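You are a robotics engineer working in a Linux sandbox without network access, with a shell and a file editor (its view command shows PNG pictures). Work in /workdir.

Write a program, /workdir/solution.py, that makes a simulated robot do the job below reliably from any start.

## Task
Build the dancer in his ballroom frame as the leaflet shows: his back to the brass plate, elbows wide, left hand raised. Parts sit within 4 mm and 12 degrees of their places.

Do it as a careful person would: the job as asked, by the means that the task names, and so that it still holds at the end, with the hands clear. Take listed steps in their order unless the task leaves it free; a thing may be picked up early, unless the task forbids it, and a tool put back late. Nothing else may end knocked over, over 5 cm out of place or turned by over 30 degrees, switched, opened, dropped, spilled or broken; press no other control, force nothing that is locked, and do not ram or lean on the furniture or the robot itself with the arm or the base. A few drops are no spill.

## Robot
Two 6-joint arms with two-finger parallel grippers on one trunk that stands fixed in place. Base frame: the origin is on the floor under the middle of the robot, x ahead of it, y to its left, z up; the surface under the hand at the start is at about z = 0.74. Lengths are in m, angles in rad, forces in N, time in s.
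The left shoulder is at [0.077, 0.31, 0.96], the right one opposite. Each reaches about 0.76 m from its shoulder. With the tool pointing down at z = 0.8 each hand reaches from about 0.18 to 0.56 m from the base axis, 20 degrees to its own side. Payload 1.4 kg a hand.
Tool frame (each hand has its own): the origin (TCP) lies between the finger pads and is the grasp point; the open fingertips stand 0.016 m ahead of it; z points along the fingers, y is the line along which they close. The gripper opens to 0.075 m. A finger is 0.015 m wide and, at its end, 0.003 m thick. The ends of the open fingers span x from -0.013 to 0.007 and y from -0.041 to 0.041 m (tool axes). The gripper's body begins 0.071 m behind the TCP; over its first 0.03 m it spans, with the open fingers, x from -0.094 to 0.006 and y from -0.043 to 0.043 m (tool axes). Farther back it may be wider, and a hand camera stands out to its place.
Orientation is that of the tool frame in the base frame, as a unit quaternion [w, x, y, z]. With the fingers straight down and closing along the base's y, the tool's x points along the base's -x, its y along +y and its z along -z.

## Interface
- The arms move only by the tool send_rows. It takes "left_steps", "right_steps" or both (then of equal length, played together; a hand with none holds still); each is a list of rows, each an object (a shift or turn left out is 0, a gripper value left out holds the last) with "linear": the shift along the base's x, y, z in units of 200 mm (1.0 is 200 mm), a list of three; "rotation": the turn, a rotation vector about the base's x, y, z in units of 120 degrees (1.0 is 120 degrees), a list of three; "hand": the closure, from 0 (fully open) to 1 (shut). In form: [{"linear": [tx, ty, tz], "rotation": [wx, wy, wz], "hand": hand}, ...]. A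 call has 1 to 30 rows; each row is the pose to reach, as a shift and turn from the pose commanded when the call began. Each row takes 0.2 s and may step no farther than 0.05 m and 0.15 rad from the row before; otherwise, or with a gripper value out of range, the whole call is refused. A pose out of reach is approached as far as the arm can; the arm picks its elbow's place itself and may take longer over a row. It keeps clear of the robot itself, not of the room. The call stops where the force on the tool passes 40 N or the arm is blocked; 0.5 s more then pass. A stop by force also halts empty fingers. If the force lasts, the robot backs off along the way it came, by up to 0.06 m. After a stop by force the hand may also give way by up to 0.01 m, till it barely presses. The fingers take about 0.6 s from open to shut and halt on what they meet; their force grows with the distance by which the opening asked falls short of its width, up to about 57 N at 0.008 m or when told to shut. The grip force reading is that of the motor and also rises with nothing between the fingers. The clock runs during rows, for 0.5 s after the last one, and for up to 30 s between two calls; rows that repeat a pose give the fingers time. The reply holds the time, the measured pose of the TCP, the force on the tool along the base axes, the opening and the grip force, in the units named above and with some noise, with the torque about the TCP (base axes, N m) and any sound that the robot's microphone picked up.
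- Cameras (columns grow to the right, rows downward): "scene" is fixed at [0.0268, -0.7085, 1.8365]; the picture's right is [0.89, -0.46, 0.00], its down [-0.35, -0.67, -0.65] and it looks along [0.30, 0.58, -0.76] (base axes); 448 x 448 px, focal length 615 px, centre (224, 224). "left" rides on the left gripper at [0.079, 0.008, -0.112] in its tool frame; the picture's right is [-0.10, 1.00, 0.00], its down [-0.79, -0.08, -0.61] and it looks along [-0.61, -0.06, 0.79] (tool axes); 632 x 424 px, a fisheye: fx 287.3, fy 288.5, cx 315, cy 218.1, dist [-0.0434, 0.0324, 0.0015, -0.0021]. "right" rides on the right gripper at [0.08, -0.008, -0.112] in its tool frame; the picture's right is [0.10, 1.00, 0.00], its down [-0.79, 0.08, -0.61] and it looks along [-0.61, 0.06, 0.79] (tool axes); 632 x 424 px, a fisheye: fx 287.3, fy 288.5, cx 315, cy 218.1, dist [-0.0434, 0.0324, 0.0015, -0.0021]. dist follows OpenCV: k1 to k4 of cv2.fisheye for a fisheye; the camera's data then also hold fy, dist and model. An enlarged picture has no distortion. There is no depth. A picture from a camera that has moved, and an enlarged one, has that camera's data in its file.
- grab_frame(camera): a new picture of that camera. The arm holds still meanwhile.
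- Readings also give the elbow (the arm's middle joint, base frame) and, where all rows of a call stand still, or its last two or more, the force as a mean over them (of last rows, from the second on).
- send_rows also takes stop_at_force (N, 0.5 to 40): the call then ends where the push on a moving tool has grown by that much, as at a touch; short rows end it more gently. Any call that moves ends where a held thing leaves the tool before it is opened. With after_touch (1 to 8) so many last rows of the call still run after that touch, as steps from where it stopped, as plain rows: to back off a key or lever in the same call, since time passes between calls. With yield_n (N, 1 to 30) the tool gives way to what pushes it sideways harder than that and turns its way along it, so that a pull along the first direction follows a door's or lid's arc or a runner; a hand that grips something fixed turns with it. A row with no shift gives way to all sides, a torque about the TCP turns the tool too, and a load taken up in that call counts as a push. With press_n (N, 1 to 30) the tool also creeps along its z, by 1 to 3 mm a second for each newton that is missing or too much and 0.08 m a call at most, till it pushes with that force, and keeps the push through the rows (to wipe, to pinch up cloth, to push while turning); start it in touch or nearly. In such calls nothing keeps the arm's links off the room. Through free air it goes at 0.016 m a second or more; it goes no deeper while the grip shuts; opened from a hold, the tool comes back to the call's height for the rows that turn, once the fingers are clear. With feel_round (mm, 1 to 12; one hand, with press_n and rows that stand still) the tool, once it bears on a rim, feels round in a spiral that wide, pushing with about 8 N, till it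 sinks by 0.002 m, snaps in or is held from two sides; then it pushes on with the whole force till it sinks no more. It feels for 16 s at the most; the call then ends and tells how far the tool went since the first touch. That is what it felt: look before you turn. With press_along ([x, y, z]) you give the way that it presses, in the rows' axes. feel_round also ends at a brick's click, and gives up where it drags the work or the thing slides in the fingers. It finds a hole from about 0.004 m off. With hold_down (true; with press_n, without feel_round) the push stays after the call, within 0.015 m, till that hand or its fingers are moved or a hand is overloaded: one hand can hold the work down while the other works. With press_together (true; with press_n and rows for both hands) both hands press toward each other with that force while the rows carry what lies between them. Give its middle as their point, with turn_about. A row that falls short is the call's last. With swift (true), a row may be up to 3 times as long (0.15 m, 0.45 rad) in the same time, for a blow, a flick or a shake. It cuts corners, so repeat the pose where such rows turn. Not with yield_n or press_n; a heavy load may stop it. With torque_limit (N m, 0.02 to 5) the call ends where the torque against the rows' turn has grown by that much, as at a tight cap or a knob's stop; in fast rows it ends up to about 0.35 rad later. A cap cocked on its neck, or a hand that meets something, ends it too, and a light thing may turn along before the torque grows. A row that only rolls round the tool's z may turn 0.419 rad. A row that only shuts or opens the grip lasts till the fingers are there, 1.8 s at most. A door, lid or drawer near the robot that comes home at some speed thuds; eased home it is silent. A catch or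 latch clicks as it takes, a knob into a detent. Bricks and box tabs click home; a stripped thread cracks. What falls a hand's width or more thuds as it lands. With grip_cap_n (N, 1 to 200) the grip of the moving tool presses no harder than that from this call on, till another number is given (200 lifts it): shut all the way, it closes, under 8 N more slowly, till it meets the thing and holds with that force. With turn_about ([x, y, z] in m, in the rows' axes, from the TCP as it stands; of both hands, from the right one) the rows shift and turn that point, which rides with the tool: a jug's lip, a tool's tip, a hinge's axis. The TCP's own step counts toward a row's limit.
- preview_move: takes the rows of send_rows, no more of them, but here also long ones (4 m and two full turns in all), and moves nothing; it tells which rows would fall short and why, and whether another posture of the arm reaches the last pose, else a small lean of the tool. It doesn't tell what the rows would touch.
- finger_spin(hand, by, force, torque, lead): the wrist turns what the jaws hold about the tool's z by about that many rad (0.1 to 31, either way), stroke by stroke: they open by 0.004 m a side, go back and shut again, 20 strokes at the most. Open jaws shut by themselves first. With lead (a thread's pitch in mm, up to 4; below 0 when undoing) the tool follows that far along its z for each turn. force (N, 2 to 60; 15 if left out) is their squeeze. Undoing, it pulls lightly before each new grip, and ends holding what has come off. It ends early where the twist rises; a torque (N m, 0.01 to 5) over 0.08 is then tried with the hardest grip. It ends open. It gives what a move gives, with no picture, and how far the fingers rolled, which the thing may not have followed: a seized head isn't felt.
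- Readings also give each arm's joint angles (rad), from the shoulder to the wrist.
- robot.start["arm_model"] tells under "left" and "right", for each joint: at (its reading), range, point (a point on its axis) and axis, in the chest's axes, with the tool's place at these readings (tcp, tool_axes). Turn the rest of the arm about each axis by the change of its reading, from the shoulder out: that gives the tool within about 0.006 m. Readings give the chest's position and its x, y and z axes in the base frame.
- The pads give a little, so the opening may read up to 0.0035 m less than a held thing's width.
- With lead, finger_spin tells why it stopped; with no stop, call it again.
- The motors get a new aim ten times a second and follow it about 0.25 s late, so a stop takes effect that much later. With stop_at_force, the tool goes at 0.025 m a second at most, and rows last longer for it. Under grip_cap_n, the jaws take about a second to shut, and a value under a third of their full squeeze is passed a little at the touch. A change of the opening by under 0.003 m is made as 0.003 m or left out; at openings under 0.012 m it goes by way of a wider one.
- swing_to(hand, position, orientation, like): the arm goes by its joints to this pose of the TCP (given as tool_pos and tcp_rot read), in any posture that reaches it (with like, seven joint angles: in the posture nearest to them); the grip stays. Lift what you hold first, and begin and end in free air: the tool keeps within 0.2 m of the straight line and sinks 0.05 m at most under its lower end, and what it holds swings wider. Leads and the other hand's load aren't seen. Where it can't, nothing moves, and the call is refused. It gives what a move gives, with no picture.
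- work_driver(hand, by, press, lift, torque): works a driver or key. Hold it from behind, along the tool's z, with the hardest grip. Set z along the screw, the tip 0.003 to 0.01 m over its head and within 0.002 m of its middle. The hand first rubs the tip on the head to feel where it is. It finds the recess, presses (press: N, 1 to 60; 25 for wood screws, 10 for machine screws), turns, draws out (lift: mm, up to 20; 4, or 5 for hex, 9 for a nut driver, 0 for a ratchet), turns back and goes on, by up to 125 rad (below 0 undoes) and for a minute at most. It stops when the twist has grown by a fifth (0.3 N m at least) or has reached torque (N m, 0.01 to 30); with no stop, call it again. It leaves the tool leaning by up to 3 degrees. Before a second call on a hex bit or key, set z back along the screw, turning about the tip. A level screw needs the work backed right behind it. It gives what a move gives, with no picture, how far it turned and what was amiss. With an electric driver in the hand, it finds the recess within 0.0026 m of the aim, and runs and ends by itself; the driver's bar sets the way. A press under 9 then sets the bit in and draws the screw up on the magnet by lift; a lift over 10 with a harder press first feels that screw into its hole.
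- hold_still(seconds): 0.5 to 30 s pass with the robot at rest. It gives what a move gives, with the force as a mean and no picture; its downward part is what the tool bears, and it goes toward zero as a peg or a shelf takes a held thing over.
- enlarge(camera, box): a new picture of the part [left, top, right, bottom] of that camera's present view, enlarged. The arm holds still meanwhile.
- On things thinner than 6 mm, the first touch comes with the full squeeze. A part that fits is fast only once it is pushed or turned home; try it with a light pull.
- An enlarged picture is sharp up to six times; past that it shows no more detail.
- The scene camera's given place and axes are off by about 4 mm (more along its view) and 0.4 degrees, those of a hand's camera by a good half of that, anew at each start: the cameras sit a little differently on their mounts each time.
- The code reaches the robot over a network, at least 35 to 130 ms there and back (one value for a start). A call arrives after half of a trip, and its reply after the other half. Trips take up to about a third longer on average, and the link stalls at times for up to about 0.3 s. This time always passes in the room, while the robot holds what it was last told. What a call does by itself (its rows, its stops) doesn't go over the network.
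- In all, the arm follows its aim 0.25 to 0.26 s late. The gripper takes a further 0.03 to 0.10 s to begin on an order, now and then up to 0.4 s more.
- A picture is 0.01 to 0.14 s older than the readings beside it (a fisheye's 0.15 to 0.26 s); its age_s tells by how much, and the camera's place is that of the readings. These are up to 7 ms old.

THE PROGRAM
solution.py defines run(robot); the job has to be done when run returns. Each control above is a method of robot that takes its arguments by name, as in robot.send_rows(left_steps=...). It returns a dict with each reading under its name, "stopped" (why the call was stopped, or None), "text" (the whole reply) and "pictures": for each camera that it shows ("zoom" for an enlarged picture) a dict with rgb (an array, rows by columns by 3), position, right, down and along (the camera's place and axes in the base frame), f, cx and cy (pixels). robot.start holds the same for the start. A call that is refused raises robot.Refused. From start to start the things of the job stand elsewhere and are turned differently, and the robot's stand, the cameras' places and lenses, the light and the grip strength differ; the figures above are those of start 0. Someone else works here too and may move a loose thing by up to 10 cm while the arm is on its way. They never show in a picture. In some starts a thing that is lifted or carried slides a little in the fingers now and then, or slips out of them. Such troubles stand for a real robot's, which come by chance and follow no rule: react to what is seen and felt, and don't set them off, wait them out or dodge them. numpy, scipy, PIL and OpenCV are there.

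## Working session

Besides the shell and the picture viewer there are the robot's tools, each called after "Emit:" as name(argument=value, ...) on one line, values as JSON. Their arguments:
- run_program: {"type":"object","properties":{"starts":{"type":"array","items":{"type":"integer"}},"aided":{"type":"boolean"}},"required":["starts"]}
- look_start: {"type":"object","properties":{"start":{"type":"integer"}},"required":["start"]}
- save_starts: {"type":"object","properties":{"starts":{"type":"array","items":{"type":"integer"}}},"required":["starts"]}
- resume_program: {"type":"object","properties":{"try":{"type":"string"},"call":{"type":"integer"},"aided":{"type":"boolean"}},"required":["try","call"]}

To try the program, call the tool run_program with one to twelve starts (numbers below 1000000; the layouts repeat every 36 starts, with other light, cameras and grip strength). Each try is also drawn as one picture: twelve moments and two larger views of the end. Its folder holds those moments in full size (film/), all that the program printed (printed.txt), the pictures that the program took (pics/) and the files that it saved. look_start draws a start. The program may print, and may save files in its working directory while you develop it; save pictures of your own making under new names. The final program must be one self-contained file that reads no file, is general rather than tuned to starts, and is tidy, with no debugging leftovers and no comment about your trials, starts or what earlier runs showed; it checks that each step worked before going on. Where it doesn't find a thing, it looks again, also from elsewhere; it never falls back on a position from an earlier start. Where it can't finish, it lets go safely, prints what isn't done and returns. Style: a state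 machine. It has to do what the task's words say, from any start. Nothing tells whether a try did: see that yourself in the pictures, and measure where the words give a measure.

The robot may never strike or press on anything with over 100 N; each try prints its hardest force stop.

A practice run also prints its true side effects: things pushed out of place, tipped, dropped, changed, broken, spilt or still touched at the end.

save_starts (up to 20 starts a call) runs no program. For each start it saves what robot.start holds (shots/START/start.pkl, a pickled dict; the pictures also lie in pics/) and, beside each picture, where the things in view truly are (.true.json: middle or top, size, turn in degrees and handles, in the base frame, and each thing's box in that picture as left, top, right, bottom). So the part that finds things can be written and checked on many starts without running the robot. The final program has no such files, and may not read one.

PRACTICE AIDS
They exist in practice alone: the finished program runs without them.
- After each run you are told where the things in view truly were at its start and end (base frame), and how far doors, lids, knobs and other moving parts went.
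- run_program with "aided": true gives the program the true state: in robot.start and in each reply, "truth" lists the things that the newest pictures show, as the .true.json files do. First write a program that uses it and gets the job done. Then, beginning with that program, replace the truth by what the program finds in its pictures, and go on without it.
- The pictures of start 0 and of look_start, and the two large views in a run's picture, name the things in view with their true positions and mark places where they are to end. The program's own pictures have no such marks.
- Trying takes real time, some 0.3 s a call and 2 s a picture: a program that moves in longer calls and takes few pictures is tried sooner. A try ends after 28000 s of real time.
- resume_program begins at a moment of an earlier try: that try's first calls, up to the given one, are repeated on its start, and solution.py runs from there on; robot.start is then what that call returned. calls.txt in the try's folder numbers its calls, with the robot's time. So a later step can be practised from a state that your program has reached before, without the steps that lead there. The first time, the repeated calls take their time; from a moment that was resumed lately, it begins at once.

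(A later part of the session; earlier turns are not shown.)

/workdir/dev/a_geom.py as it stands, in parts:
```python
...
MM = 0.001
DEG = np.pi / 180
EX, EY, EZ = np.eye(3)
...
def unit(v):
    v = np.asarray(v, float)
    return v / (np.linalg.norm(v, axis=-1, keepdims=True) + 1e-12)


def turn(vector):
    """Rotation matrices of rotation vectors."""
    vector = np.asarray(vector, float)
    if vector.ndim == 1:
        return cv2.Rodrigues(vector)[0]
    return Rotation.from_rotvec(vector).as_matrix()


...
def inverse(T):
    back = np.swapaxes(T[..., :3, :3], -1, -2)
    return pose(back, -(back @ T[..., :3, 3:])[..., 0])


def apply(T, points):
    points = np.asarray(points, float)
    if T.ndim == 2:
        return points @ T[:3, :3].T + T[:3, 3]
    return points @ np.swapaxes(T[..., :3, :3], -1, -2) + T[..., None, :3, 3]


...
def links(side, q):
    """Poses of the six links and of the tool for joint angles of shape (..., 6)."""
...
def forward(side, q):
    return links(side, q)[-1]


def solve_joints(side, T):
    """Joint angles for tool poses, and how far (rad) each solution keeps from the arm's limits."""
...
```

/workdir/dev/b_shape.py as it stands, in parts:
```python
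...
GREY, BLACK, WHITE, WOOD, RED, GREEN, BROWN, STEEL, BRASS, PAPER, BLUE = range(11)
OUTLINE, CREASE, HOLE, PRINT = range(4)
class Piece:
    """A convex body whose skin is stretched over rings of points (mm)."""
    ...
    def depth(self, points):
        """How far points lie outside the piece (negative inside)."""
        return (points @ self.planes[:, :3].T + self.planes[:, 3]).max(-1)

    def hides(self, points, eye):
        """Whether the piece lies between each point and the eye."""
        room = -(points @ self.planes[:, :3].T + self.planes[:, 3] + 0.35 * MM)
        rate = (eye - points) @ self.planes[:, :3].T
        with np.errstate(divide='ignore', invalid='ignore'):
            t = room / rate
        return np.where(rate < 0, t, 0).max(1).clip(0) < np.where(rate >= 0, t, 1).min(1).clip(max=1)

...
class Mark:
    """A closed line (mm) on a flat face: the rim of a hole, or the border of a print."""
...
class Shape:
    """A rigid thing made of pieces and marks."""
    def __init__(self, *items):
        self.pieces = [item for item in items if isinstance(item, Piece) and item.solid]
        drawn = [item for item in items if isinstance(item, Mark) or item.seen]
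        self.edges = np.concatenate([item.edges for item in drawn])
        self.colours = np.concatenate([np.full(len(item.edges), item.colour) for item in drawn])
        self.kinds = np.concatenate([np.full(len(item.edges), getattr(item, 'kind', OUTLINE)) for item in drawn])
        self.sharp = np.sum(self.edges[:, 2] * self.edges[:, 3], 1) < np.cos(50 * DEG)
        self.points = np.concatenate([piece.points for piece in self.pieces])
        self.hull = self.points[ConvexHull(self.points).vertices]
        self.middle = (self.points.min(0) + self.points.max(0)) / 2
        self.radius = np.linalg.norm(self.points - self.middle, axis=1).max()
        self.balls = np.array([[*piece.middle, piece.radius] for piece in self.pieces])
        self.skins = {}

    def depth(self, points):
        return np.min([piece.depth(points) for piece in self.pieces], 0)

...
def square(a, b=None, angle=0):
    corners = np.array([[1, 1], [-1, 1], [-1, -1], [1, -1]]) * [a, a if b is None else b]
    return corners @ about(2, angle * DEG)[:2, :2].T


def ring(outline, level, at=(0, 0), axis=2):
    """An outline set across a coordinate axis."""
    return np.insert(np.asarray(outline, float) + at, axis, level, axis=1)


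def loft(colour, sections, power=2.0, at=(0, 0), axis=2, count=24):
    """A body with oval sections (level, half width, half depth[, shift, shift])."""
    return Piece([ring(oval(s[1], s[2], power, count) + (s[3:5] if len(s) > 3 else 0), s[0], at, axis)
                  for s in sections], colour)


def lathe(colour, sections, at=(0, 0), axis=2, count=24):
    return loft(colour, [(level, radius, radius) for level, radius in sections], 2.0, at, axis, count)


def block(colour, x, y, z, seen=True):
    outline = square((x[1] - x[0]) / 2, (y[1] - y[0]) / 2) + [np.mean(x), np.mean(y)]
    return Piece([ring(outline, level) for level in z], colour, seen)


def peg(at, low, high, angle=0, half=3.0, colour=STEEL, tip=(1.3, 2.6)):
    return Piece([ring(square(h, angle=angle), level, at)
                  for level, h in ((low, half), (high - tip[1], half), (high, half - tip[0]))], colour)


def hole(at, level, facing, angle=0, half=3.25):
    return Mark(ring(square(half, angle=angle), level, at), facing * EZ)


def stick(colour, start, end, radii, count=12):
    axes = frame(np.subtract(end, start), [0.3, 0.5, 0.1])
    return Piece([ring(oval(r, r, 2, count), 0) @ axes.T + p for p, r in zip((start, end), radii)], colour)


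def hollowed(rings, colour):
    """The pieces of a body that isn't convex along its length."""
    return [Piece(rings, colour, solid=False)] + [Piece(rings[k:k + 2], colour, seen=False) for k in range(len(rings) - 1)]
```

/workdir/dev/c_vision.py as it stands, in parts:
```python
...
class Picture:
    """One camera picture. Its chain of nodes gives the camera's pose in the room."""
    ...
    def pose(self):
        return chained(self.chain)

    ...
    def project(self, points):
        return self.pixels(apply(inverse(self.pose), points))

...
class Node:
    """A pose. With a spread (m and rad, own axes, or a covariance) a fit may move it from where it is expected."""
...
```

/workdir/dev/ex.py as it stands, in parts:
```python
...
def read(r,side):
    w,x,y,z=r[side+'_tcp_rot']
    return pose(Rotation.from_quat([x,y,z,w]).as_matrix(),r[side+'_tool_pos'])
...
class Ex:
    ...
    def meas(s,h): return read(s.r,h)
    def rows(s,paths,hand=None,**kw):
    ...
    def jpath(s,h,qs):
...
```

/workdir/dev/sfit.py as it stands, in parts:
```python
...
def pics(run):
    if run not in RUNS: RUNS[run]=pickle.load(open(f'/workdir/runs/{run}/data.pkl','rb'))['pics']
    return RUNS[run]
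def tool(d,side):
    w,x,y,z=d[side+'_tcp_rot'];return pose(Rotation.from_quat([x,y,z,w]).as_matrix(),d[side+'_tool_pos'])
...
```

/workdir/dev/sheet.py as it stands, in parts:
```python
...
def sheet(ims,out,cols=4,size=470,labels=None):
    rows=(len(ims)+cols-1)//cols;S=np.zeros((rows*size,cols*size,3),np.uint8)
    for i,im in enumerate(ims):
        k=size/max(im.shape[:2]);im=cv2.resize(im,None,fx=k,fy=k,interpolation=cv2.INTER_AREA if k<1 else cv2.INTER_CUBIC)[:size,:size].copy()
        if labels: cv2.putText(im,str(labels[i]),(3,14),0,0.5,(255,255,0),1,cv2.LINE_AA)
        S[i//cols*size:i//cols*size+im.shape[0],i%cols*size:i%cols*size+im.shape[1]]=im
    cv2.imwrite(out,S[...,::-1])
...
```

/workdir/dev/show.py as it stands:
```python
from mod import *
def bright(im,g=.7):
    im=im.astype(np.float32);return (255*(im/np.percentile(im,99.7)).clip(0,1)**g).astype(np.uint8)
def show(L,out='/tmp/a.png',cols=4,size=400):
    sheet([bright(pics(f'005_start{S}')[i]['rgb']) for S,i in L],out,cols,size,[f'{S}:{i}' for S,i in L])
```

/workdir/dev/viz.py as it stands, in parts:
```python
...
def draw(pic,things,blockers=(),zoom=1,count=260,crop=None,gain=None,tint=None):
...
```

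View /tmp/a.png

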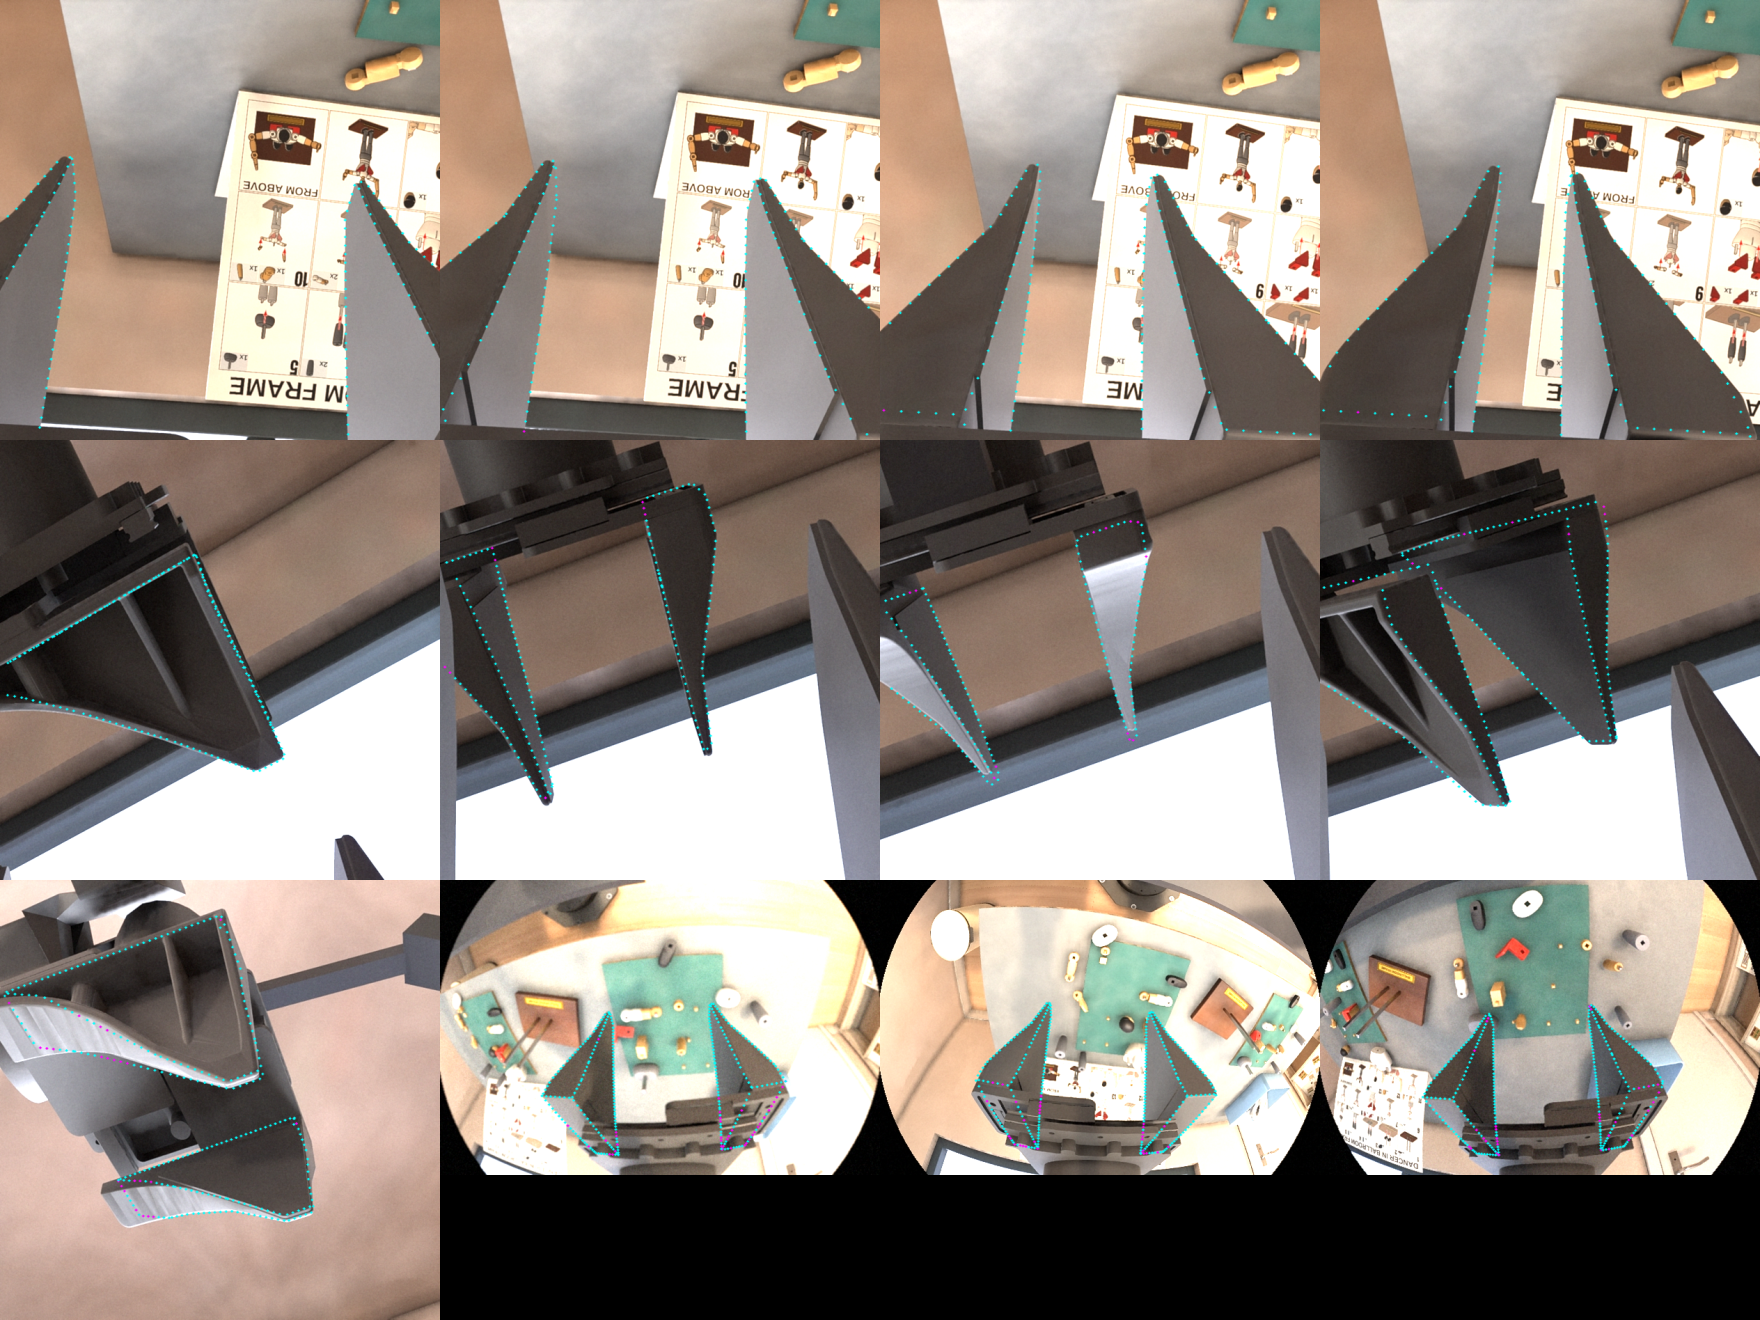

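```bash
cd /workdir/dev; cat > m_body.py <<'E'
from fp import *
P=pics('006_start12');G=pickle.load(open('/tmp/gv2.pkl','rb'))
cam=inverse(tool(P[13]['read'],'right'))@Picture(P[13]).read
def cube(c,h,back): return Piece([apply(pose(cam[:3,:3],cam[:3,3]/MM),ring(square(h),z)) for z in(back,back-2*h)],BLACK)
body=Shape(block(BLACK,(-94,6),(-48,48),(-88,-63)),lathe(BLACK,[(-190,29),(-88,29)],(-44,0),count=16),block(BLACK,(-94,-66),(-17,17),(-112,-88)),cube(0,12,-1),stick(BLACK,(-20,0,-130),(85,-8,-125),(5,5),6))
ims=[]
for i,T in zip((23,26,29,32,38),[G[k] for k in(4,5,6,7,8)]):
    pic=Picture(P[i]);pic.chain=[Node(T)]
    Tt=tool(P[i]['read'],'right');q=solve_joints('right',Tt)[0];L=links('right',q)
    im=draw(pic,[(body,[Node(np.eye(4))])],count=400,gain=2.2,tint=(0,255,255))
    for k in(3,4,5):
        u=pic.project(apply(inverse(Tt),L[k][:3,3]));cv2.circle(im,tuple(int(v) for v in u),5,(255,0,0),-1)
    ims.append(im)
pic=Picture(P[13]);pic.chain=[Node(G[0])];ims.append(draw(pic,[(body,[Node(np.eye(4))])],count=400,gain=1.5,tint=(0,255,255)))
sheet(ims,'/tmp/a.png',3,600)
E
python3 m_body.py
```

```text
(no output)
```

View /tmp/a.png

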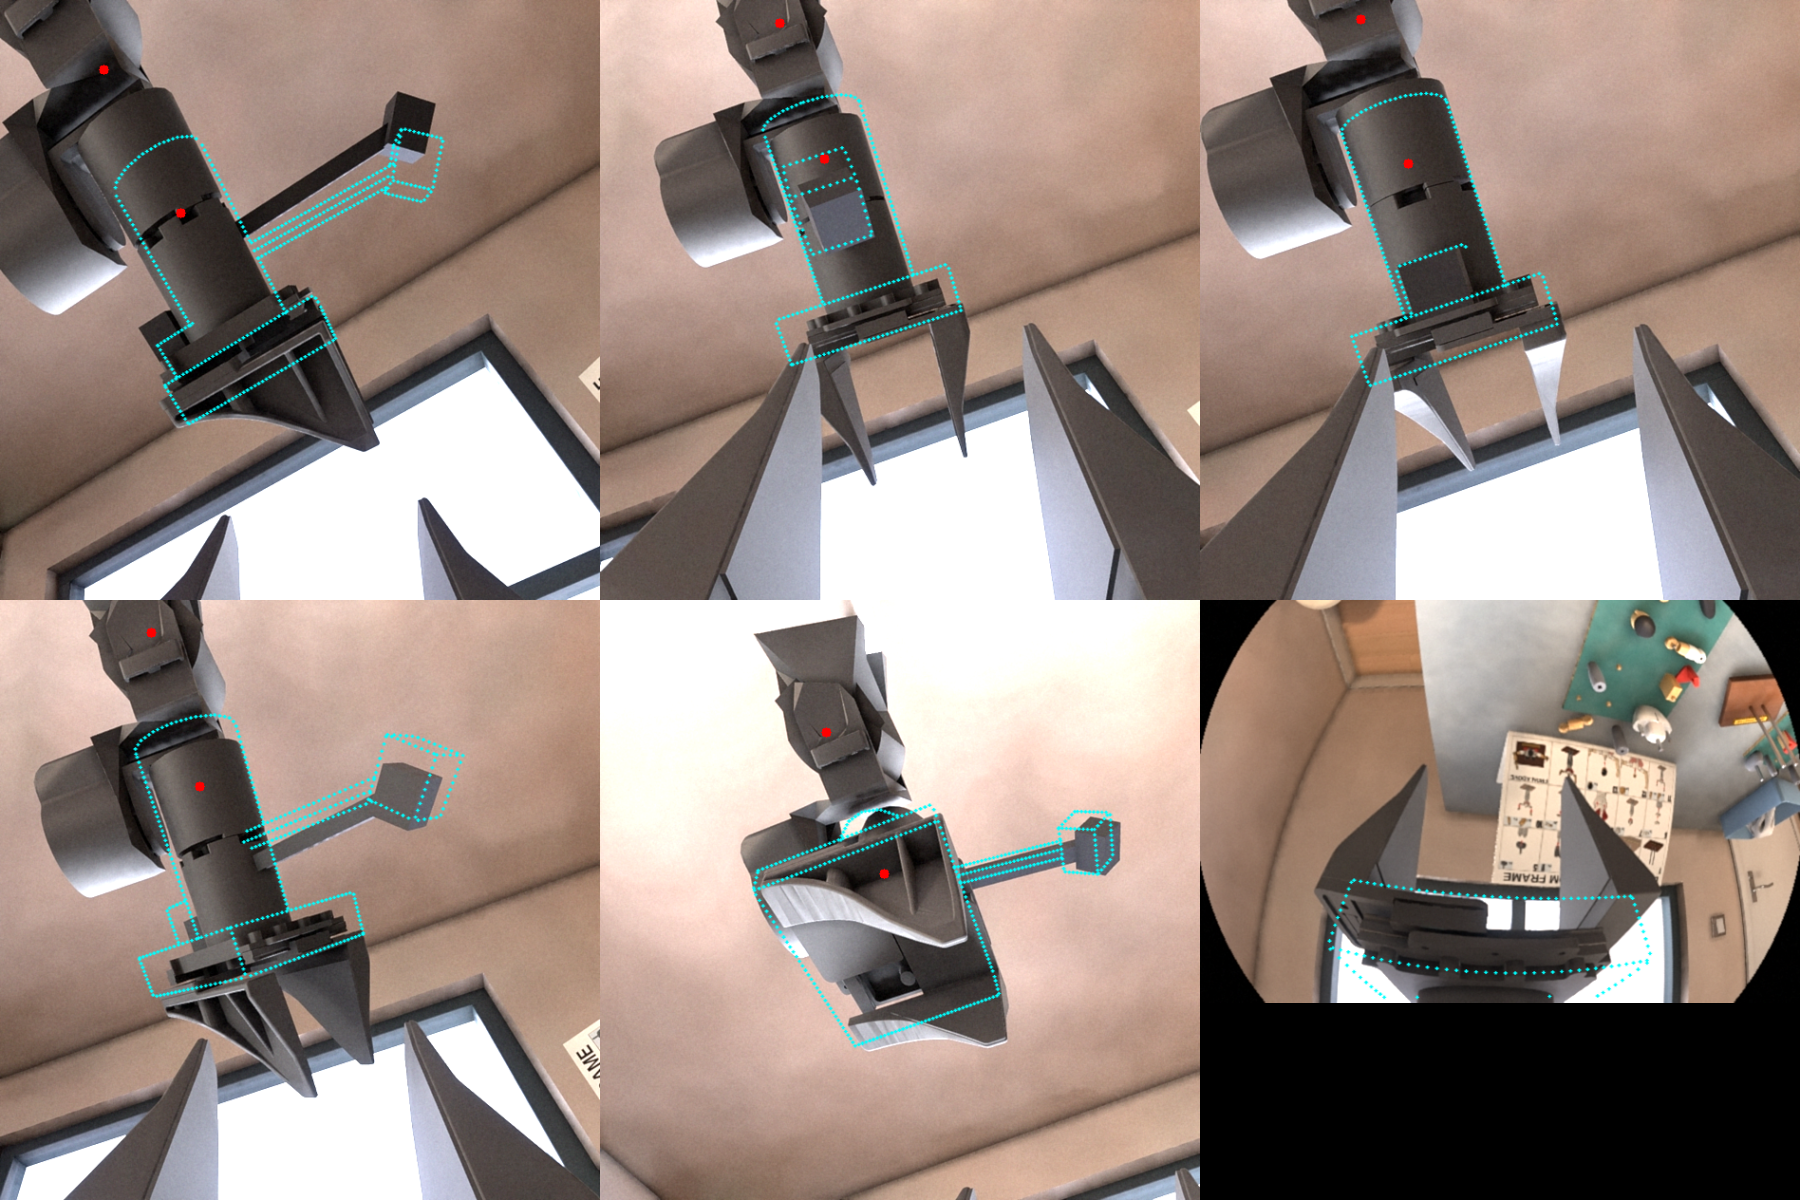

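```bash
cd /workdir/dev; python3 - <<'E'
s=open('b_shape.py').read()
s=s.replace('''        self.skins = {}

''','''        self.skins, self.field = {}, None

''',1)
s=s.replace('''    def hides(self, points, eye):
        rays = unit(points - eye)
        to_balls''','''    def distance(self, points):
        """Like depth, but read from a grid that ends 30 mm around the shape."""
        if self.field is None:
            cell = self.radius / 30
            low, high = self.points.min(0) - 30 * MM, self.points.max(0) + 30 * MM
            axes = [np.arange(a, b + cell, cell, np.float32) for a, b in zip(low, high)]
            grid = np.stack(np.meshgrid(*axes, indexing='ij'), -1)
            self.field = cell, low, np.array([self.depth(layer) for layer in grid], np.float32)
        cell, low, values = self.field
        index = ((points - low) / cell + 0.5).astype(np.int32)
        flat = np.ravel_multi_index(np.moveaxis(index, -1, 0), values.shape, 'clip')
        return values.ravel()[flat]

    def hides(self, points, eye):
        rays = unit(points - eye)
        to_balls''')
s=s.replace('''def hole(at, level, facing, angle=0, half=3.25):''','''def hole(at, level, facing, angle=0, half=3.05):''')
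s=s.replace('''half=3.0, colour=STEEL, tip=(1.3, 2.6)):''','''half=3.0, colour=STEEL, tip=(1.4, 2.2)):''')
s+='''

def rounded(corners, radius):
    """A convex polygon, given anticlockwise, grown by a radius."""
    corners = np.asarray(corners, float)
    sides = np.roll(corners, -1, 0) - corners
    after = np.arctan2(-sides[:, 0], sides[:, 1])
    before = np.roll(after, 1)
    angles = before[:, None] + ((after - before) % (2 * np.pi))[:, None] * np.linspace(0, 1, 4)
    return (corners[:, None] + radius * np.stack([np.cos(angles), np.sin(angles)], -1)).reshape(-1, 2)
'''
open('b_shape.py','w').write(s)
E
cat > d_parts.py <<'E'
from c_vision import *


# ---------------------------------------------------------------- the kit (mm)
# A part's origin is the lower mouth of its hole, and z runs up the hole.

def disc(x, low):
    return lathe(WOOD, [(low, 8.55), (low + 2.2, 9.7), (low + 6.7, 9.7), (low + 8.9, 8.55)], (x, 0), count=20)


def bore(height, angle=0, half=3.05):
    return hole((0, 0), height, 1, angle, half), hole((0, 0), 0, -1, angle, half)


def scapula(side):
    outline = rounded([(-21, 4.85), (-17.4, -27.3), (6.7, -2.3), (6.75, 4.85)], 3) * [side, 1]
    return Shape(Piece([ring(outline, y, axis=1) for y in (-26.3, -22.5)], RED),
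                 block(RED, (-9.7, 9.7), (-22.5, 9.55), (0, 7.8)), *bore(7.8, 15 * side))


def bow_tie(side):
    outline = np.array([(0.5, 58.3), (7.8, 55.1), (7.8, 63.5), (0.5, 60.3)]) * [side, 1]
    return Piece([ring(outline, y, axis=1) for y in (13.3, 15.8)], BLACK)


SHAPES = {
    'shoe': Shape(
        loft(BLACK, [(0, 10.2, 25.6, 0, 12.85), (5, 10.5, 25.6, 0, 12.85), (9, 10.25, 25.1, 0, 12.7),
                     (14, 9, 14.1, 0, 2.15)], 2.6, count=28), *bore(14)),
    'shin': Shape(lathe(GREY, [(0, 7.9), (17, 9.05), (32, 10.3), (45, 10.4), (58, 9.05)], count=20), *bore(58)),
    'thigh': Shape(lathe(GREY, [(0, 9.65), (18, 11.9), (32, 12.75), (46, 13.45), (59, 12.6)], count=20), *bore(59)),
    'pelvis': Shape(
        loft(GREY, [(0, 28.3, 14.7), (6, 31, 18), (14, 31.2, 18.55), (22, 29.1, 18.1), (30, 24.55, 16.1)], 2.64, count=28),
        peg((0, 0), 30, 74, half=4), hole((-16.65, 0), 0, -1), hole((16.65, 0), 0, -1)),
    'waist ring': Shape(
        loft(WHITE, [(0, 23.9, 15.9), (1.5, 24.5, 16.55), (9.5, 24.5, 16.55), (11, 23.9, 15.9)], 2.35, count=28),
        *bore(11, half=4.05)),
    'chest': Shape(
        loft(WHITE, [(0, 24.35, 16.3), (12, 30.65, 18.85), (26, 36.9, 20.5), (36, 40, 20), (42, 40.7, 18.05)], 2.7, count=28),
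        loft(WHITE, [(42, 19.1, 17.6), (55, 19.1, 15.9), (63, 17.7, 13.35), (67.8, 11.4, 9.8)], 2.7),
        bow_tie(-1), bow_tie(1), block(BLACK, (-1, 1), (-21, -19), (17, 38)), peg((0, 0), 67.8, 93.8),
        peg((-30.7, 0), 42, 65.9, -15), peg((30.7, 0), 42, 65.9, 15), hole((0, 0), 0, -1, half=4.05)),
    'left scapula': scapula(-1),
    'right scapula': scapula(1),
    'upper arm': Shape(
        lathe(WHITE, [(0, 8.05), (4, 10.65), (9, 10.95), (14, 10.65), (18, 8.05)], count=20),
        loft(WHITE, [(6.3, 9, 8.9, 0, 9), (18, 10.75, 9, 0, 9), (27.8, 10.2, 9, 0, 9)], 2.75, axis=0, count=20),
        loft(WOOD, [(27.8, 9.5, 9, 0, 9), (44.85, 8, 8.9, 0, 9)], 2.75, axis=0, count=20),
        block(WOOD, (44.85, 48.5), (-5.9, 5.9), (1, 8.4)), disc(55.5, 0), peg((55.5, 0), 8.9, 17.3), *bore(18)),
    'raised forearm': Shape(
        loft(WOOD, [(0, 8.5, 8.5), (4, 9.6, 9.6), (16, 9.5, 9.5, 2.2, 0), (33, 8.7, 8.7, 6.4, 0),
                    (50, 7.05, 7.05, 11.4, 0)], count=20), peg((11.4, 0), 50, 58.9), hole((0, 0), 0, -1)),
    'level forearm': Shape(
        disc(0, 0), block(WOOD, (7, 10.7), (-5.85, 5.85), (0.5, 8.4)),
        loft(WOOD, [(10.7, 7.8, 8.85), (20, 8.6, 8.85), (30, 8.15, 8.85), (36.9, 6.7, 8.85)], 2.9, axis=0, count=20),
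        block(WOOD, (36.9, 40.4), (-5.85, 5.85), (-8.4, -0.5)), disc(47.45, -8.9), peg((47.45, 0), 0, 8.4), *bore(8.9)),
    'raised hand': Shape(
        loft(WOOD, [(0, 7.05, 7.05), (8, 7.1, 8.9), (17, 5.6, 10), (28, 4, 9.45), (37, 2.6, 5.35)], count=20),
        stick(WOOD, (0, -5.6, 11.3), (0, -14.4, 21), (3.2, 2.55)), hole((0, 0), 0, -1)),
    'level hand': Shape(
        disc(0, 0), block(WOOD, (7, 11.7), (-5.9, 5.9), (0.5, 8)),
        loft(WOOD, [(10.7, 5.2, 7.5, 0, 1.6), (19, 4.95, 9.9, 0, 1.6), (27, 4.4, 9.7, 0, 1.6), (34, 3.6, 8.7, 0, 1.6),
                    (39.9, 2.65, 5.2, 0, 1.6)], axis=0, count=16),
        stick(WOOD, (15.5, 0, 7), (25, 0, 13.6), (3.4, 2.7)), *bore(8.9)),
    'neck ring': Shape(lathe(WOOD, [(0, 8.5), (11.1, 7.6)], count=20), *bore(11.1)),
    'head': Shape(
        loft(WOOD, [(0, 7, 8, 0, 0.8), (6, 11.25, 13.2, 0, 0.8), (14, 14.2, 16.5), (22, 15.15, 17.5, 0, -0.6),
                    (27, 15.35, 17.65, 0, -0.6)], count=20),
        loft(BLACK, [(27, 15.4, 17.7), (32, 14.7, 16.85), (38.4, 11.05, 13.35), (41.4, 6.7, 8.25), (42.4, 2.5, 3)],
             at=(0, -0.6), count=20),
        loft(BLACK, [(12.3, 10.6, 10.5), (20, 15, 13), (27, 15.5, 12.9)], at=(0, -5.3), count=20),
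        stick(WOOD, (0, 17.4, 13), (0, 15, 21), (2.4, 1.5), 8), hole((0, 0), 0, -1)),
}

PLINTH = Shape(
    Piece([ring(square(80 - inset, 62.5 - inset), z)
           for z, inset in ((0, 1.8), (0.6, 0.5), (1.8, 0), (14.2, 0), (15.5, 0.5), (16, 1.8))], BROWN),
    *[peg((x, -7.5), 16, 164, tip=(1.25, 2.8)) for x in (-16.65, 16.65)],
    Mark(ring(square(50.5, 8.75), 16.8, (0, -49.25)), EZ, PRINT, BRASS))


def mat(side):
    """A green mat with the wooden stands that the kit is packed on."""
    stands = [(29.6, 39.9 * side, 8), (109.8, 84.9 * side, 8), (109.8, 27.9 * side, 8), (34.9, -54.7 * side, 45.9)]
    pieces = [block(GREEN, (-144.5, 144.5), (-104.6, 104.6), (7.5, 8)),
              block(WOOD, (14.4, 43.3), sorted((-46.25 * side, -63.5 * side)), (8, 45.9))]
    if side > 0:
        stands.append((-42.2, 54.9, 8))
    else:
        stands.append((-125.2, -74.8, 21.3))
        pieces += [lathe(WOOD, [(8, 7.9), (21.3, 7.9)], (-125.2, -74.8), count=16),
                   block(WOOD, (-109.3, -97.3), (-80.8, -68.8), (8, 13.7))]
    return Shape(*pieces, *[peg((x, y), z, z + 7, half=2.65, colour=WOOD, tip=(1.3, 2)) for x, y, z in stands])


MATS = {'left': mat(1), 'right': mat(-1)}


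# ---------------------------------------------------------------- the hand (mm, tool axes)

def finger(side, tip):
    """One finger, measured from its pad."""
    sections = [(tip, -5.4, 6.4, -0.3, 2.4), (-12.6, -28, 6.6, 0.5, 6.8), (-38, -51.4, 6.4, 2.3, 17.6),
                (-51, -66, 6.5, 3, 22.8), (-63, -92, 7, 4.2, 23.2)]
    return Shape(*hollowed([[(back, side * inner, z), (front, side * inner, z), (front, side * outer, z),
                             (back, side * outer, z)] for z, back, front, inner, outer in sections], BLACK))


FINGERS = {side: finger(side, 13.4) for side in (1, -1)}
SOLID_FINGER = finger(1, 16)
PALM = Shape(block(BLACK, (-94, 6), (-44, 44), (-90, -63)), lathe(BLACK, [(-195, 30), (-90, 30)], (-44, 0), count=12),
             block(BLACK, (-94, -66), (-17, 17), (-114, -90)))
CAMERA = Shape(block(BLACK, (-20, 76), (-11, 11), (-132, -116)), block(BLACK, (72, 104), (-21, 21), (-138, -104)))
E
python3 - <<'E'
import pickle,numpy as np
from ex import *
np.set_printoptions(precision=4,suppress=True,linewidth=170)
for k in range(0,18,2):
    st=pickle.load(open(f'/workdir/shots/{k}/start.pkl','rb'))
    o=[]
    for h in('left','right'):
        T=read(st,h);q,m=solve_joints(h,T);o.append(np.round(q,3))
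    print(k,st['chest position'],st['arm_model']['left'].keys() if k==0 else '',st['left_tool_pos'],st['right_tool_pos'],o[0],st['left_joint angles'])
print(st['arm_model']['left'])
E
```

```text
0 [-0.0, 0.0, 0.9602] dict_keys(['at', 'range', 'point', 'axis', 'slides', 'tcp', 'tool_axes']) [0.2725, 0.4495, 0.9617] [0.289, -0.1669, 1.017] [0.522 0.1   0.224 1.25  0.011 0.518] [-0.52, 0.101, 0.0, 1.794, 1.25, 1.583, -0.517]
2 [-0.0001, -0.0001, 0.96]  [0.2758, 0.4492, 0.994] [0.3067, -0.1294, 0.963] [0.517 0.101 0.093 1.372 0.009 0.513] [-0.517, 0.101, 0.0, 1.663, 1.372, 1.58, -0.513]
4 [-0.0001, -0.0, 0.9601]  [0.2656, 0.4556, 0.9939] [0.3017, -0.1417, 0.9639] [0.555 0.077 0.119 1.367 0.005 0.551] [-0.555, 0.08, 0.0, 1.688, 1.37, 1.574, -0.552]
6 [0.0001, 0.0001, 0.9602]  [0.2945, 0.4096, 0.9846] [0.2912, -0.2656, 1.005] [0.369 0.106 0.126 1.343 0.012 0.365] [-0.37, 0.106, 0.0, 1.698, 1.342, 1.581, -0.367]
8 [0.0001, 0.0001, 0.9601]  [0.2607, 0.4622, 0.9965] [0.3109, -0.1202, 0.9649] [0.581 0.075 0.111 1.376 0.009 0.577] [-0.581, 0.075, 0.0, 1.681, 1.377, 1.58, -0.578]
10 [-0.0001, 0.0002, 0.9601]  [0.3012, 0.3957, 0.9632] [0.2879, -0.2687, 1.0186] [0.317 0.113 0.203 1.257 0.013 0.311] [-0.318, 0.113, 0.0, 1.773, 1.257, 1.583, -0.312]
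12 [0.0, -0.0001, 0.96]  [0.2621, 0.4655, 0.9623] [0.3024, -0.1401, 0.9844] [0.586 0.091 0.23  1.245 0.011 0.582] [-0.586, 0.091, 0.0, 1.801, 1.244, 1.581, -0.583]
14 [0.0001, 0.0, 0.96]  [0.2781, 0.4474, 0.9613] [0.3368, -0.2047, 0.964] [0.51  0.107 0.216 1.242 0.006 0.504] [-0.51, 0.106, 0.0, 1.787, 1.243, 1.578, -0.503]
16 [0.0001, -0.0, 0.9599]  [0.2646, 0.4652, 0.9619] [0.3059, -0.1311, 0.9632] [0.582 0.106 0.216 1.252 0.009 0.578] [-0.579, 0.106, 0.0, 1.787, 1.251, 1.581, -0.578]
{'at': [-0.58015, 0.10612, 0.0, 1.78687, 1.2521, 1.58197, -0.57718], 'range': [[-2.58309, 3.01942], [-1.53589, 2.05949], [0.0, 0.0], [0.03491, 3.05433], [-1.53589, 1.53589], [0.03491, 3.10669], [-2.05949, 2.05949]], 'point': [[0.06, 0.3, -0.0409], [0.0767, 0.3109, 0.0], [0.0767, 0.3109, 0.0], [0.1001, 0.3263, 0.2625], [0.3104, 0.4641, 0.2419], [0.3432, 0.4856, 0.1677], [0.3098, 0.4642, 0.1326]], 'axis': [[0.0, 0.0, -1.0], [-0.5481, 0.8364, 0.0], [0.0, 0.0, 0.0], [-0.5481, 0.8364, 0.0], [-0.5481, 0.8364, 0.0], [0.8364, 0.5481, -0.0034], [0.009, -0.0075, 0.9999]], 'slides': [False, False, False, False, False, False, False], 'tcp': [0.2647, 0.465, 0.002], 'tool_axes': [[-1.0, -0.003, 0.009], [-0.003, 1.0, 0.0075], [-0.009, 0.0075, -0.9999]]}
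```

```bash
cd /workdir/dev
python3 - <<'E'
from ex import *
import glob
np.set_printoptions(precision=1,suppress=True,linewidth=170)
for f in sorted(glob.glob('/workdir/runs/00[5-6]*/data.pkl')):
    D=pickle.load(open(f,'rb'));L=D['log']
    for h in('left','right'):
        qc=np.array([solve_joints(h,c[h])[0] for c,r in L]);qm=np.array([solve_joints(h,read(r,h))[0] for c,r in L])
        d=np.diff(qc,axis=0);e=(qm-qc)[1:]*1000;out=[]
        for j in range(6):
            p=e[d[:,j]>.03,j];n=e[d[:,j]<-.03,j]
            if len(p)>1 and len(n)>1: out.append(f'{np.median(p):5.1f}±{p.std():3.1f}/{np.median(n):5.1f}±{n.std():3.1f}')
        print(f[14:26],h[0],len(L),' | '.join(out))
E
sed -n 1,12p /workdir/runs/006_start12/calls.txt | cut -c1-200; python3 - <<'E'
import pickle
D=pickle.load(open('/workdir/runs/006_start12/data.pkl','rb'));print(D['log'][3][1]['text'])
E
```

```text
005_start0/d l 40  -2.9±4.3/  5.1±1.0 |  -6.7±3.2/  9.8±7.7 |  -8.7±4.4/ -0.9±6.9 |   2.8±5.1/  6.1±8.9 |  -8.8±4.6/  8.2±4.3 |  -8.8±5.8/  5.6±1.5
005_start0/d r 40  -4.1±1.9/  5.3±1.7 | -13.4±4.7/ 11.8±14.4 |  -7.2±5.8/ 10.1±8.5 |  -6.3±8.2/  8.1±7.8 |  -9.4±3.6/  6.3±2.6 |  -3.9±3.0/  6.1±4.8
005_start11/ l 41  -3.4±2.6/  2.7±1.8 | -12.0±5.1/ 12.1±8.8 | -10.3±6.6/ 12.9±7.5 |  -7.4±6.5/  5.3±6.8 |  -7.0±3.5/  7.3±3.0 |  -7.1±3.6/  7.3±3.3
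005_start11/ r 41  -3.9±1.2/  3.7±1.8 | -14.3±6.0/  8.4±10.0 |  -4.4±8.5/ 18.6±6.8 | -12.1±4.7/  6.4±10.3 |  -8.8±2.7/  6.0±3.5 |  -5.4±3.3/  7.6±4.2
005_start12/ l 11 
005_start12/ r 11  -4.0±2.5/  1.9±1.1 | -14.2±4.3/ 11.6±12.6 |  -9.5±5.6/  9.6±8.3 |  -4.4±5.3/ 10.0±1.7 |  -4.8±0.9/ 10.0±4.2 | -12.7±5.2/  5.6±3.0
005_start17/ l 4 
005_start17/ r 4 
006_start12/ l 17  -9.3±0.3/ 15.6±16.3
006_start12/ r 17  -8.8±3.7/  8.4±2.7
1 1.8 s send_rows
2 1.8 s grab_frame
3 1.9 s enlarge
4 1.9 s enlarge
5 2.0 s enlarge
6 2.1 s enlarge
7 2.1 s enlarge
8 2.2 s enlarge
9 2.2 s enlarge
10 2.3 s enlarge
11 2.4 s enlarge
12 2.4 s enlarge
clock: 6.7
left_tool_pos: [0.3706, 0.2989, 1.0409]
left_tcp_rot: [0.174, 0.002, 0.985, 0.0]
left_ft_force: [-0.2, 0.2, -1.9]
left_mean force: [-0.86, 0.75, -2.51]
left_ft_torque: [0.02, 0.0, -0.01]
left_opening: 0.0529
left_gripper_force: 0.1
left_joint angles: [0.003, 0.014, 0.0, 1.566, 1.211, 1.571, 0.002]
left_elbow: [0.0842, 0.3, 1.2241]
right_tool_pos: [0.3761, -0.3007, 1.0426]
right_tcp_rot: [0.188, 0.002, 0.982, -0.004]
right_ft_force: [4.3, 1.1, 2.7]
right_mean force: [4.17, 0.67, 2.27]
right_ft_torque: [-0.03, -0.09, -0.05]
right_opening: 0.0529
right_gripper_force: 0.2
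right_joint angles: [0.002, 0.01, 0.0, 1.569, 1.185, 1.58, 0.005]
right_elbow: [0.0829, -0.3003, 1.2241]
left joints allow a turn about the tool's z of: [2.094, -2.094]
right joints allow a turn about the tool's z of: [2.094, -2.094]
chest position: [0.0, -0.0001, 0.96]
chest axes: [[1.0, 0.0, 0.0], [0.0, 1.0, 0.0], [0.0, 0.0, 1.0]]
```

```bash
cd /workdir; cat > solution.py <<'E'
import sys;sys.path.insert(0,'/workdir/dev')
from ex import *
def run(robot):
    e=Ex(robot);H=('left','right')
    T0={'left':pose(turn([0,-25*DEG,0])@np.diag([-1.,1,-1]),(.40,.30,1.02)),'right':pose(turn([0,-10*DEG,0])@np.diag([-1.,1,-1]),(.42,-.15,.97))}
    q0={h:solve_joints(h,T0[h])[0] for h in H}
    e.rows({h:e.jpath(h,[q0[h]]) for h in H});out={}
    def go(tag,ds):
        e.rows({h:[forward(h,q0[h]+d) for d in ds] for h in H})
        out.setdefault(tag,[]).append([np.r_[ds[-1]*np.ones(6),solve_joints(h,e.meas(h))[0]-q0[h]] for h in H])
    for v in list(range(0,40,2))+list(range(40,-30,-2)): go('ramp',[v*.001])
    for k in range(3):
        e.r=robot.hold_still(seconds=2);out.setdefault('wait',[]).append([np.r_[np.zeros(6),solve_joints(h,e.meas(h))[0]-q0[h]] for h in H])
    d=np.array([4,12,10,8,8,7])*.001
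    for c in(0,3,6,4,5,0,-1,-2):
        go('dither',[c*.001+d*a for a in(2.5,-2.2,1.9,-1.7,1.5,-1.3,1.1,-.9,.7,0)])
    for c in(0,3,6,4,5,0,-1,-2):
        go('back',[c*.001-d*a for a in(3,3,2,1,0,-.5,-1)])
    for c in(0,3,6,4,5,0,-1,-2):
        go('backfast',[c*.001-d*a for a in(3,3,-1)])
    pickle.dump(out,open('data.pkl','wb'))
E
```

```text
(no output)
```

Emit:
run_program(starts=[0,3])

```text
start 0: the program crashed; ended at 55 s after 60 calls; force stops 0; side effects: none; picture: runs/007_start0/film.png
truly, at the start (base frame, m): figure plinth middle [0.384, 0.175, 0.822], turned -106.0 degrees; toy shoe middle [0.278, 0.451, 0.753], turned -116.0 degrees; toy shoe middle [0.339, 0.007, 0.755], turned -5.0 degrees; pelvis block middle [0.54, 0.38, 0.785], turned -90.0 degrees; chest block middle [0.54, -0.025, 0.795], turned -90.0 degrees; waist ring middle [0.368, 0.556, 0.751], turned 71.0 degrees; waist ring middle [0.277, -0.161, 0.751], turned -46.0 degrees; left scapula middle [0.44, 0.348, 0.754], turned -11.0 degrees; right scapula middle [0.457, -0.018, 0.775], turned -90.0 degrees; upper arm middle [0.388, 0.392, 0.757], turned 90.0 degrees; upper arm middle [0.388, -0.027, 0.757], turned -90.0 degrees; raised forearm middle [0.459, 0.464, 0.777], turned -169.0 degrees; level forearm middle [0.352, -0.214, 0.749], turned -6.0 degrees; raised hand middle [0.459, 0.541, 0.766], turned 88.0 degrees; level hand middle [0.422, -0.187, 0.758], turned 45.0 degrees; neck ring middle [0.377, 0.463, 0.753], turned -58.0 degrees
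truly, at the end (base frame, m): figure plinth middle [0.384, 0.175, 0.822], turned -106.0 degrees; toy shoe middle [0.278, 0.451, 0.753], turned -116.0 degrees; toy shoe middle [0.339, 0.007, 0.755], turned -5.0 degrees; pelvis block middle [0.54, 0.38, 0.785], turned -90.0 degrees; chest block middle [0.54, -0.025, 0.795], turned -90.0 degrees; waist ring middle [0.368, 0.556, 0.751], turned 71.0 degrees; waist ring middle [0.277, -0.161, 0.751], turned -46.0 degrees; left scapula middle [0.44, 0.348, 0.754], turned -11.0 degrees; right scapula middle [0.457, -0.018, 0.775], turned -90.0 degrees; upper arm middle [0.388, 0.392, 0.757], turned 90.0 degrees; upper arm middle [0.388, -0.027, 0.757], turned -90.0 degrees; raised forearm middle [0.459, 0.464, 0.777], turned -169.0 degrees; level forearm middle [0.352, -0.214, 0.749], turned -6.0 degrees; raised hand middle [0.459, 0.541, 0.766], turned 88.0 degrees; level hand middle [0.422, -0.187, 0.758], turned 45.0 degrees; neck ring middle [0.377, 0.463, 0.753], turned -58.0 degrees
Traceback (most recent call last):
  File "solution.py", line 16, in run
    go('dither',[c*.001+d*a for a in(2.5,-2.2,1.9,-1.7,1.5,-1.3,1.1,-.9,.7,0)])
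    ~~^^^^^^^^^^^^^^^^^^^^^^^^^^^^^^^^^^^^^^^^^^^^^^^^^^^^^^^^^^^^^^^^^^^^^^^^^
  File "solution.py", line 9, in go
    e.rows({h:[forward(h,q0[h]+d) for d in ds] for h in H})
    ~~~~~~^^^^^^^^^^^^^^^^^^^^^^^^^^^^^^^^^^^^^^^^^^^^^^^^^
  File "/workdir/dev/ex.py", line 32, in rows
    s.r=s.robot.send_rows(**a,**kw);i+=m
        ~~~~~~~~~~~~~~~~~^^^^^^^^^^
Refused: row 1 steps farther than a row can; nothing moved

start 3: the program crashed; ended at 54 s after 60 calls; force stops 0; side effects: none; picture: runs/007_start3/film.png
truly, at the start (base frame, m): figure plinth middle [0.338, 0.177, 0.822], turned -12.0 degrees; toy shoe middle [0.204, 0.344, 0.755], turned 73.0 degrees; toy shoe middle [0.197, 0.005, 0.755], turned -115.0 degrees; pelvis block middle [0.492, 0.381, 0.782], turned -143.0 degrees; chest block middle [0.44, -0.01, 0.795], turned -88.0 degrees; waist ring middle [0.222, 0.439, 0.753], turned -90.0 degrees; waist ring middle [0.223, -0.069, 0.753], turned -88.0 degrees; left scapula middle [0.23, 0.246, 0.746], turned 163.0 degrees; right scapula middle [0.357, -0.006, 0.775], turned -88.0 degrees; upper arm middle [0.29, 0.391, 0.757], turned 90.0 degrees; upper arm middle [0.288, -0.019, 0.757], turned -88.0 degrees; raised forearm middle [0.351, 0.534, 0.777], turned 176.0 degrees; level forearm middle [0.326, -0.208, 0.749], turned -136.0 degrees; raised hand middle [0.383, 0.582, 0.758], turned 29.0 degrees; level hand middle [0.177, -0.121, 0.747], turned -97.0 degrees; neck ring middle [0.21, 0.586, 0.745], turned -58.0 degrees
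truly, at the end (base frame, m): figure plinth middle [0.338, 0.177, 0.822], turned -12.0 degrees; toy shoe middle [0.204, 0.344, 0.755], turned 73.0 degrees; toy shoe middle [0.197, 0.005, 0.755], turned -115.0 degrees; pelvis block middle [0.492, 0.381, 0.782], turned -143.0 degrees; chest block middle [0.44, -0.01, 0.795], turned -88.0 degrees; waist ring middle [0.222, 0.439, 0.753], turned -90.0 degrees; waist ring middle [0.223, -0.069, 0.753], turned -88.0 degrees; left scapula middle [0.23, 0.246, 0.746], turned 163.0 degrees; right scapula middle [0.357, -0.006, 0.775], turned -88.0 degrees; upper arm middle [0.29, 0.391, 0.757], turned 90.0 degrees; upper arm middle [0.288, -0.019, 0.757], turned -88.0 degrees; raised forearm middle [0.351, 0.534, 0.777], turned 176.0 degrees; level forearm middle [0.326, -0.208, 0.749], turned -136.0 degrees; raised hand middle [0.383, 0.582, 0.758], turned 29.0 degrees; level hand middle [0.177, -0.121, 0.747], turned -97.0 degrees; neck ring middle [0.21, 0.586, 0.745], turned -58.0 degrees
Traceback (most recent call last):
  File "solution.py", line 16, in run
    go('dither',[c*.001+d*a for a in(2.5,-2.2,1.9,-1.7,1.5,-1.3,1.1,-.9,.7,0)])
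    ~~^^^^^^^^^^^^^^^^^^^^^^^^^^^^^^^^^^^^^^^^^^^^^^^^^^^^^^^^^^^^^^^^^^^^^^^^^
  File "solution.py", line 9, in go
    e.rows({h:[forward(h,q0[h]+d) for d in ds] for h in H})
    ~~~~~~^^^^^^^^^^^^^^^^^^^^^^^^^^^^^^^^^^^^^^^^^^^^^^^^^
  File "/workdir/dev/ex.py", line 32, in rows
    s.r=s.robot.send_rows(**a,**kw);i+=m
        ~~~~~~~~~~~~~~~~~^^^^^^^^^^
Refused: row 1 steps farther than a row can; nothing moved
```

```bash
cd /workdir; sed -i 's/(2.5,-2.2,1.9,-1.7,1.5,-1.3,1.1,-.9,.7,0)/(1.9,-1.7,1.5,-1.3,1.1,-.9,.7,0)/; s/(3,3,2,1,0,-.5,-1)/(2,3,2,1,0,-.5,-1)/; s/(3,3,-1)/(2,2,-1)/' solution.py
cat > dev/t3.py <<'E'
import pickle,numpy as np,glob,sys
np.set_printoptions(precision=1,suppress=True,linewidth=190,formatter={'float':lambda v:f'{v:5.1f}'})
o=pickle.load(open(sorted(glob.glob('/workdir/runs/*/data.pkl'))[-1],'rb'))
for k,v in o.items():
    v=np.array(v)*1000;print(k)
    for r in v: print(f'{r[0,0]:5.1f}',r[0,6:],r[1,6:])
E
```

```text
(no output)
```

Emit:
run_program(starts=[0])

```text
start 0: the program crashed; ended at 55 s after 60 calls; force stops 0; side effects: none; picture: runs/008_start0/film.png
truly, at the start (base frame, m): figure plinth middle [0.384, 0.175, 0.822], turned -106.0 degrees; toy shoe middle [0.278, 0.451, 0.753], turned -116.0 degrees; toy shoe middle [0.339, 0.007, 0.755], turned -5.0 degrees; pelvis block middle [0.54, 0.38, 0.785], turned -90.0 degrees; chest block middle [0.54, -0.025, 0.795], turned -90.0 degrees; waist ring middle [0.368, 0.556, 0.751], turned 71.0 degrees; waist ring middle [0.277, -0.161, 0.751], turned -46.0 degrees; left scapula middle [0.44, 0.348, 0.754], turned -11.0 degrees; right scapula middle [0.457, -0.018, 0.775], turned -90.0 degrees; upper arm middle [0.388, 0.392, 0.757],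 turned 90.0 degrees; upper arm middle [0.388, -0.027, 0.757], turned -90.0 degrees; raised forearm middle [0.459, 0.464, 0.777], turned -169.0 degrees; level forearm middle [0.352, -0.214, 0.749], turned -6.0 degrees; raised hand middle [0.459, 0.541, 0.766], turned 88.0 degrees; level hand middle [0.422, -0.187, 0.758], turned 45.0 degrees; neck ring middle [0.377, 0.463, 0.753], turned -58.0 degrees
truly, at the end (base frame, m): figure plinth middle [0.384, 0.175, 0.822], turned -106.0 degrees; toy shoe middle [0.278, 0.451, 0.753], turned -116.0 degrees; toy shoe middle [0.339, 0.007, 0.755], turned -5.0 degrees; pelvis block middle [0.54, 0.38, 0.785], turned -90.0 degrees; chest block middle [0.54, -0.025, 0.795], turned -90.0 degrees; waist ring middle [0.368, 0.556, 0.751], turned 71.0 degrees; waist ring middle [0.277, -0.161, 0.751], turned -46.0 degrees; left scapula middle [0.44, 0.348, 0.754], turned -11.0 degrees; right scapula middle [0.457, -0.018, 0.775], turned -90.0 degrees; upper arm middle [0.388, 0.392, 0.757], turned 90.0 degrees; upper arm middle [0.388, -0.027, 0.757], turned -90.0 degrees; raised forearm middle [0.459, 0.464, 0.777], turned -169.0 degrees; level forearm middle [0.352, -0.214, 0.749], turned -6.0 degrees; raised hand middle [0.459, 0.541, 0.766], turned 88.0 degrees; level hand middle [0.422, -0.187, 0.758], turned 45.0 degrees; neck ring middle [0.377, 0.463, 0.753], turned -58.0 degrees
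Traceback (most recent call last):
  File "solution.py", line 16, in run
    go('dither',[c*.001+d*a for a in(1.9,-1.7,1.5,-1.3,1.1,-.9,.7,0)])
    ~~^^^^^^^^^^^^^^^^^^^^^^^^^^^^^^^^^^^^^^^^^^^^^^^^^^^^^^^^^^^^^^^^
  File "solution.py", line 9, in go
    e.rows({h:[forward(h,q0[h]+d) for d in ds] for h in H})
    ~~~~~~^^^^^^^^^^^^^^^^^^^^^^^^^^^^^^^^^^^^^^^^^^^^^^^^^
  File "/workdir/dev/ex.py", line 32, in rows
    s.r=s.robot.send_rows(**a,**kw);i+=m
        ~~~~~~~~~~~~~~~~~^^^^^^^^^^
Refused: row 1 steps farther than a row can; nothing moved
```

```bash
cd /workdir; python3 dev/t3.py
```

```text
Traceback (most recent call last):
  File "/workdir/dev/t3.py", line 5, in <module>
    v=np.array(v)*1000;print(k)
      ~~~~~~~~~~~^~~~~
TypeError: unsupported operand type(s) for *: 'dict' and 'int'
```

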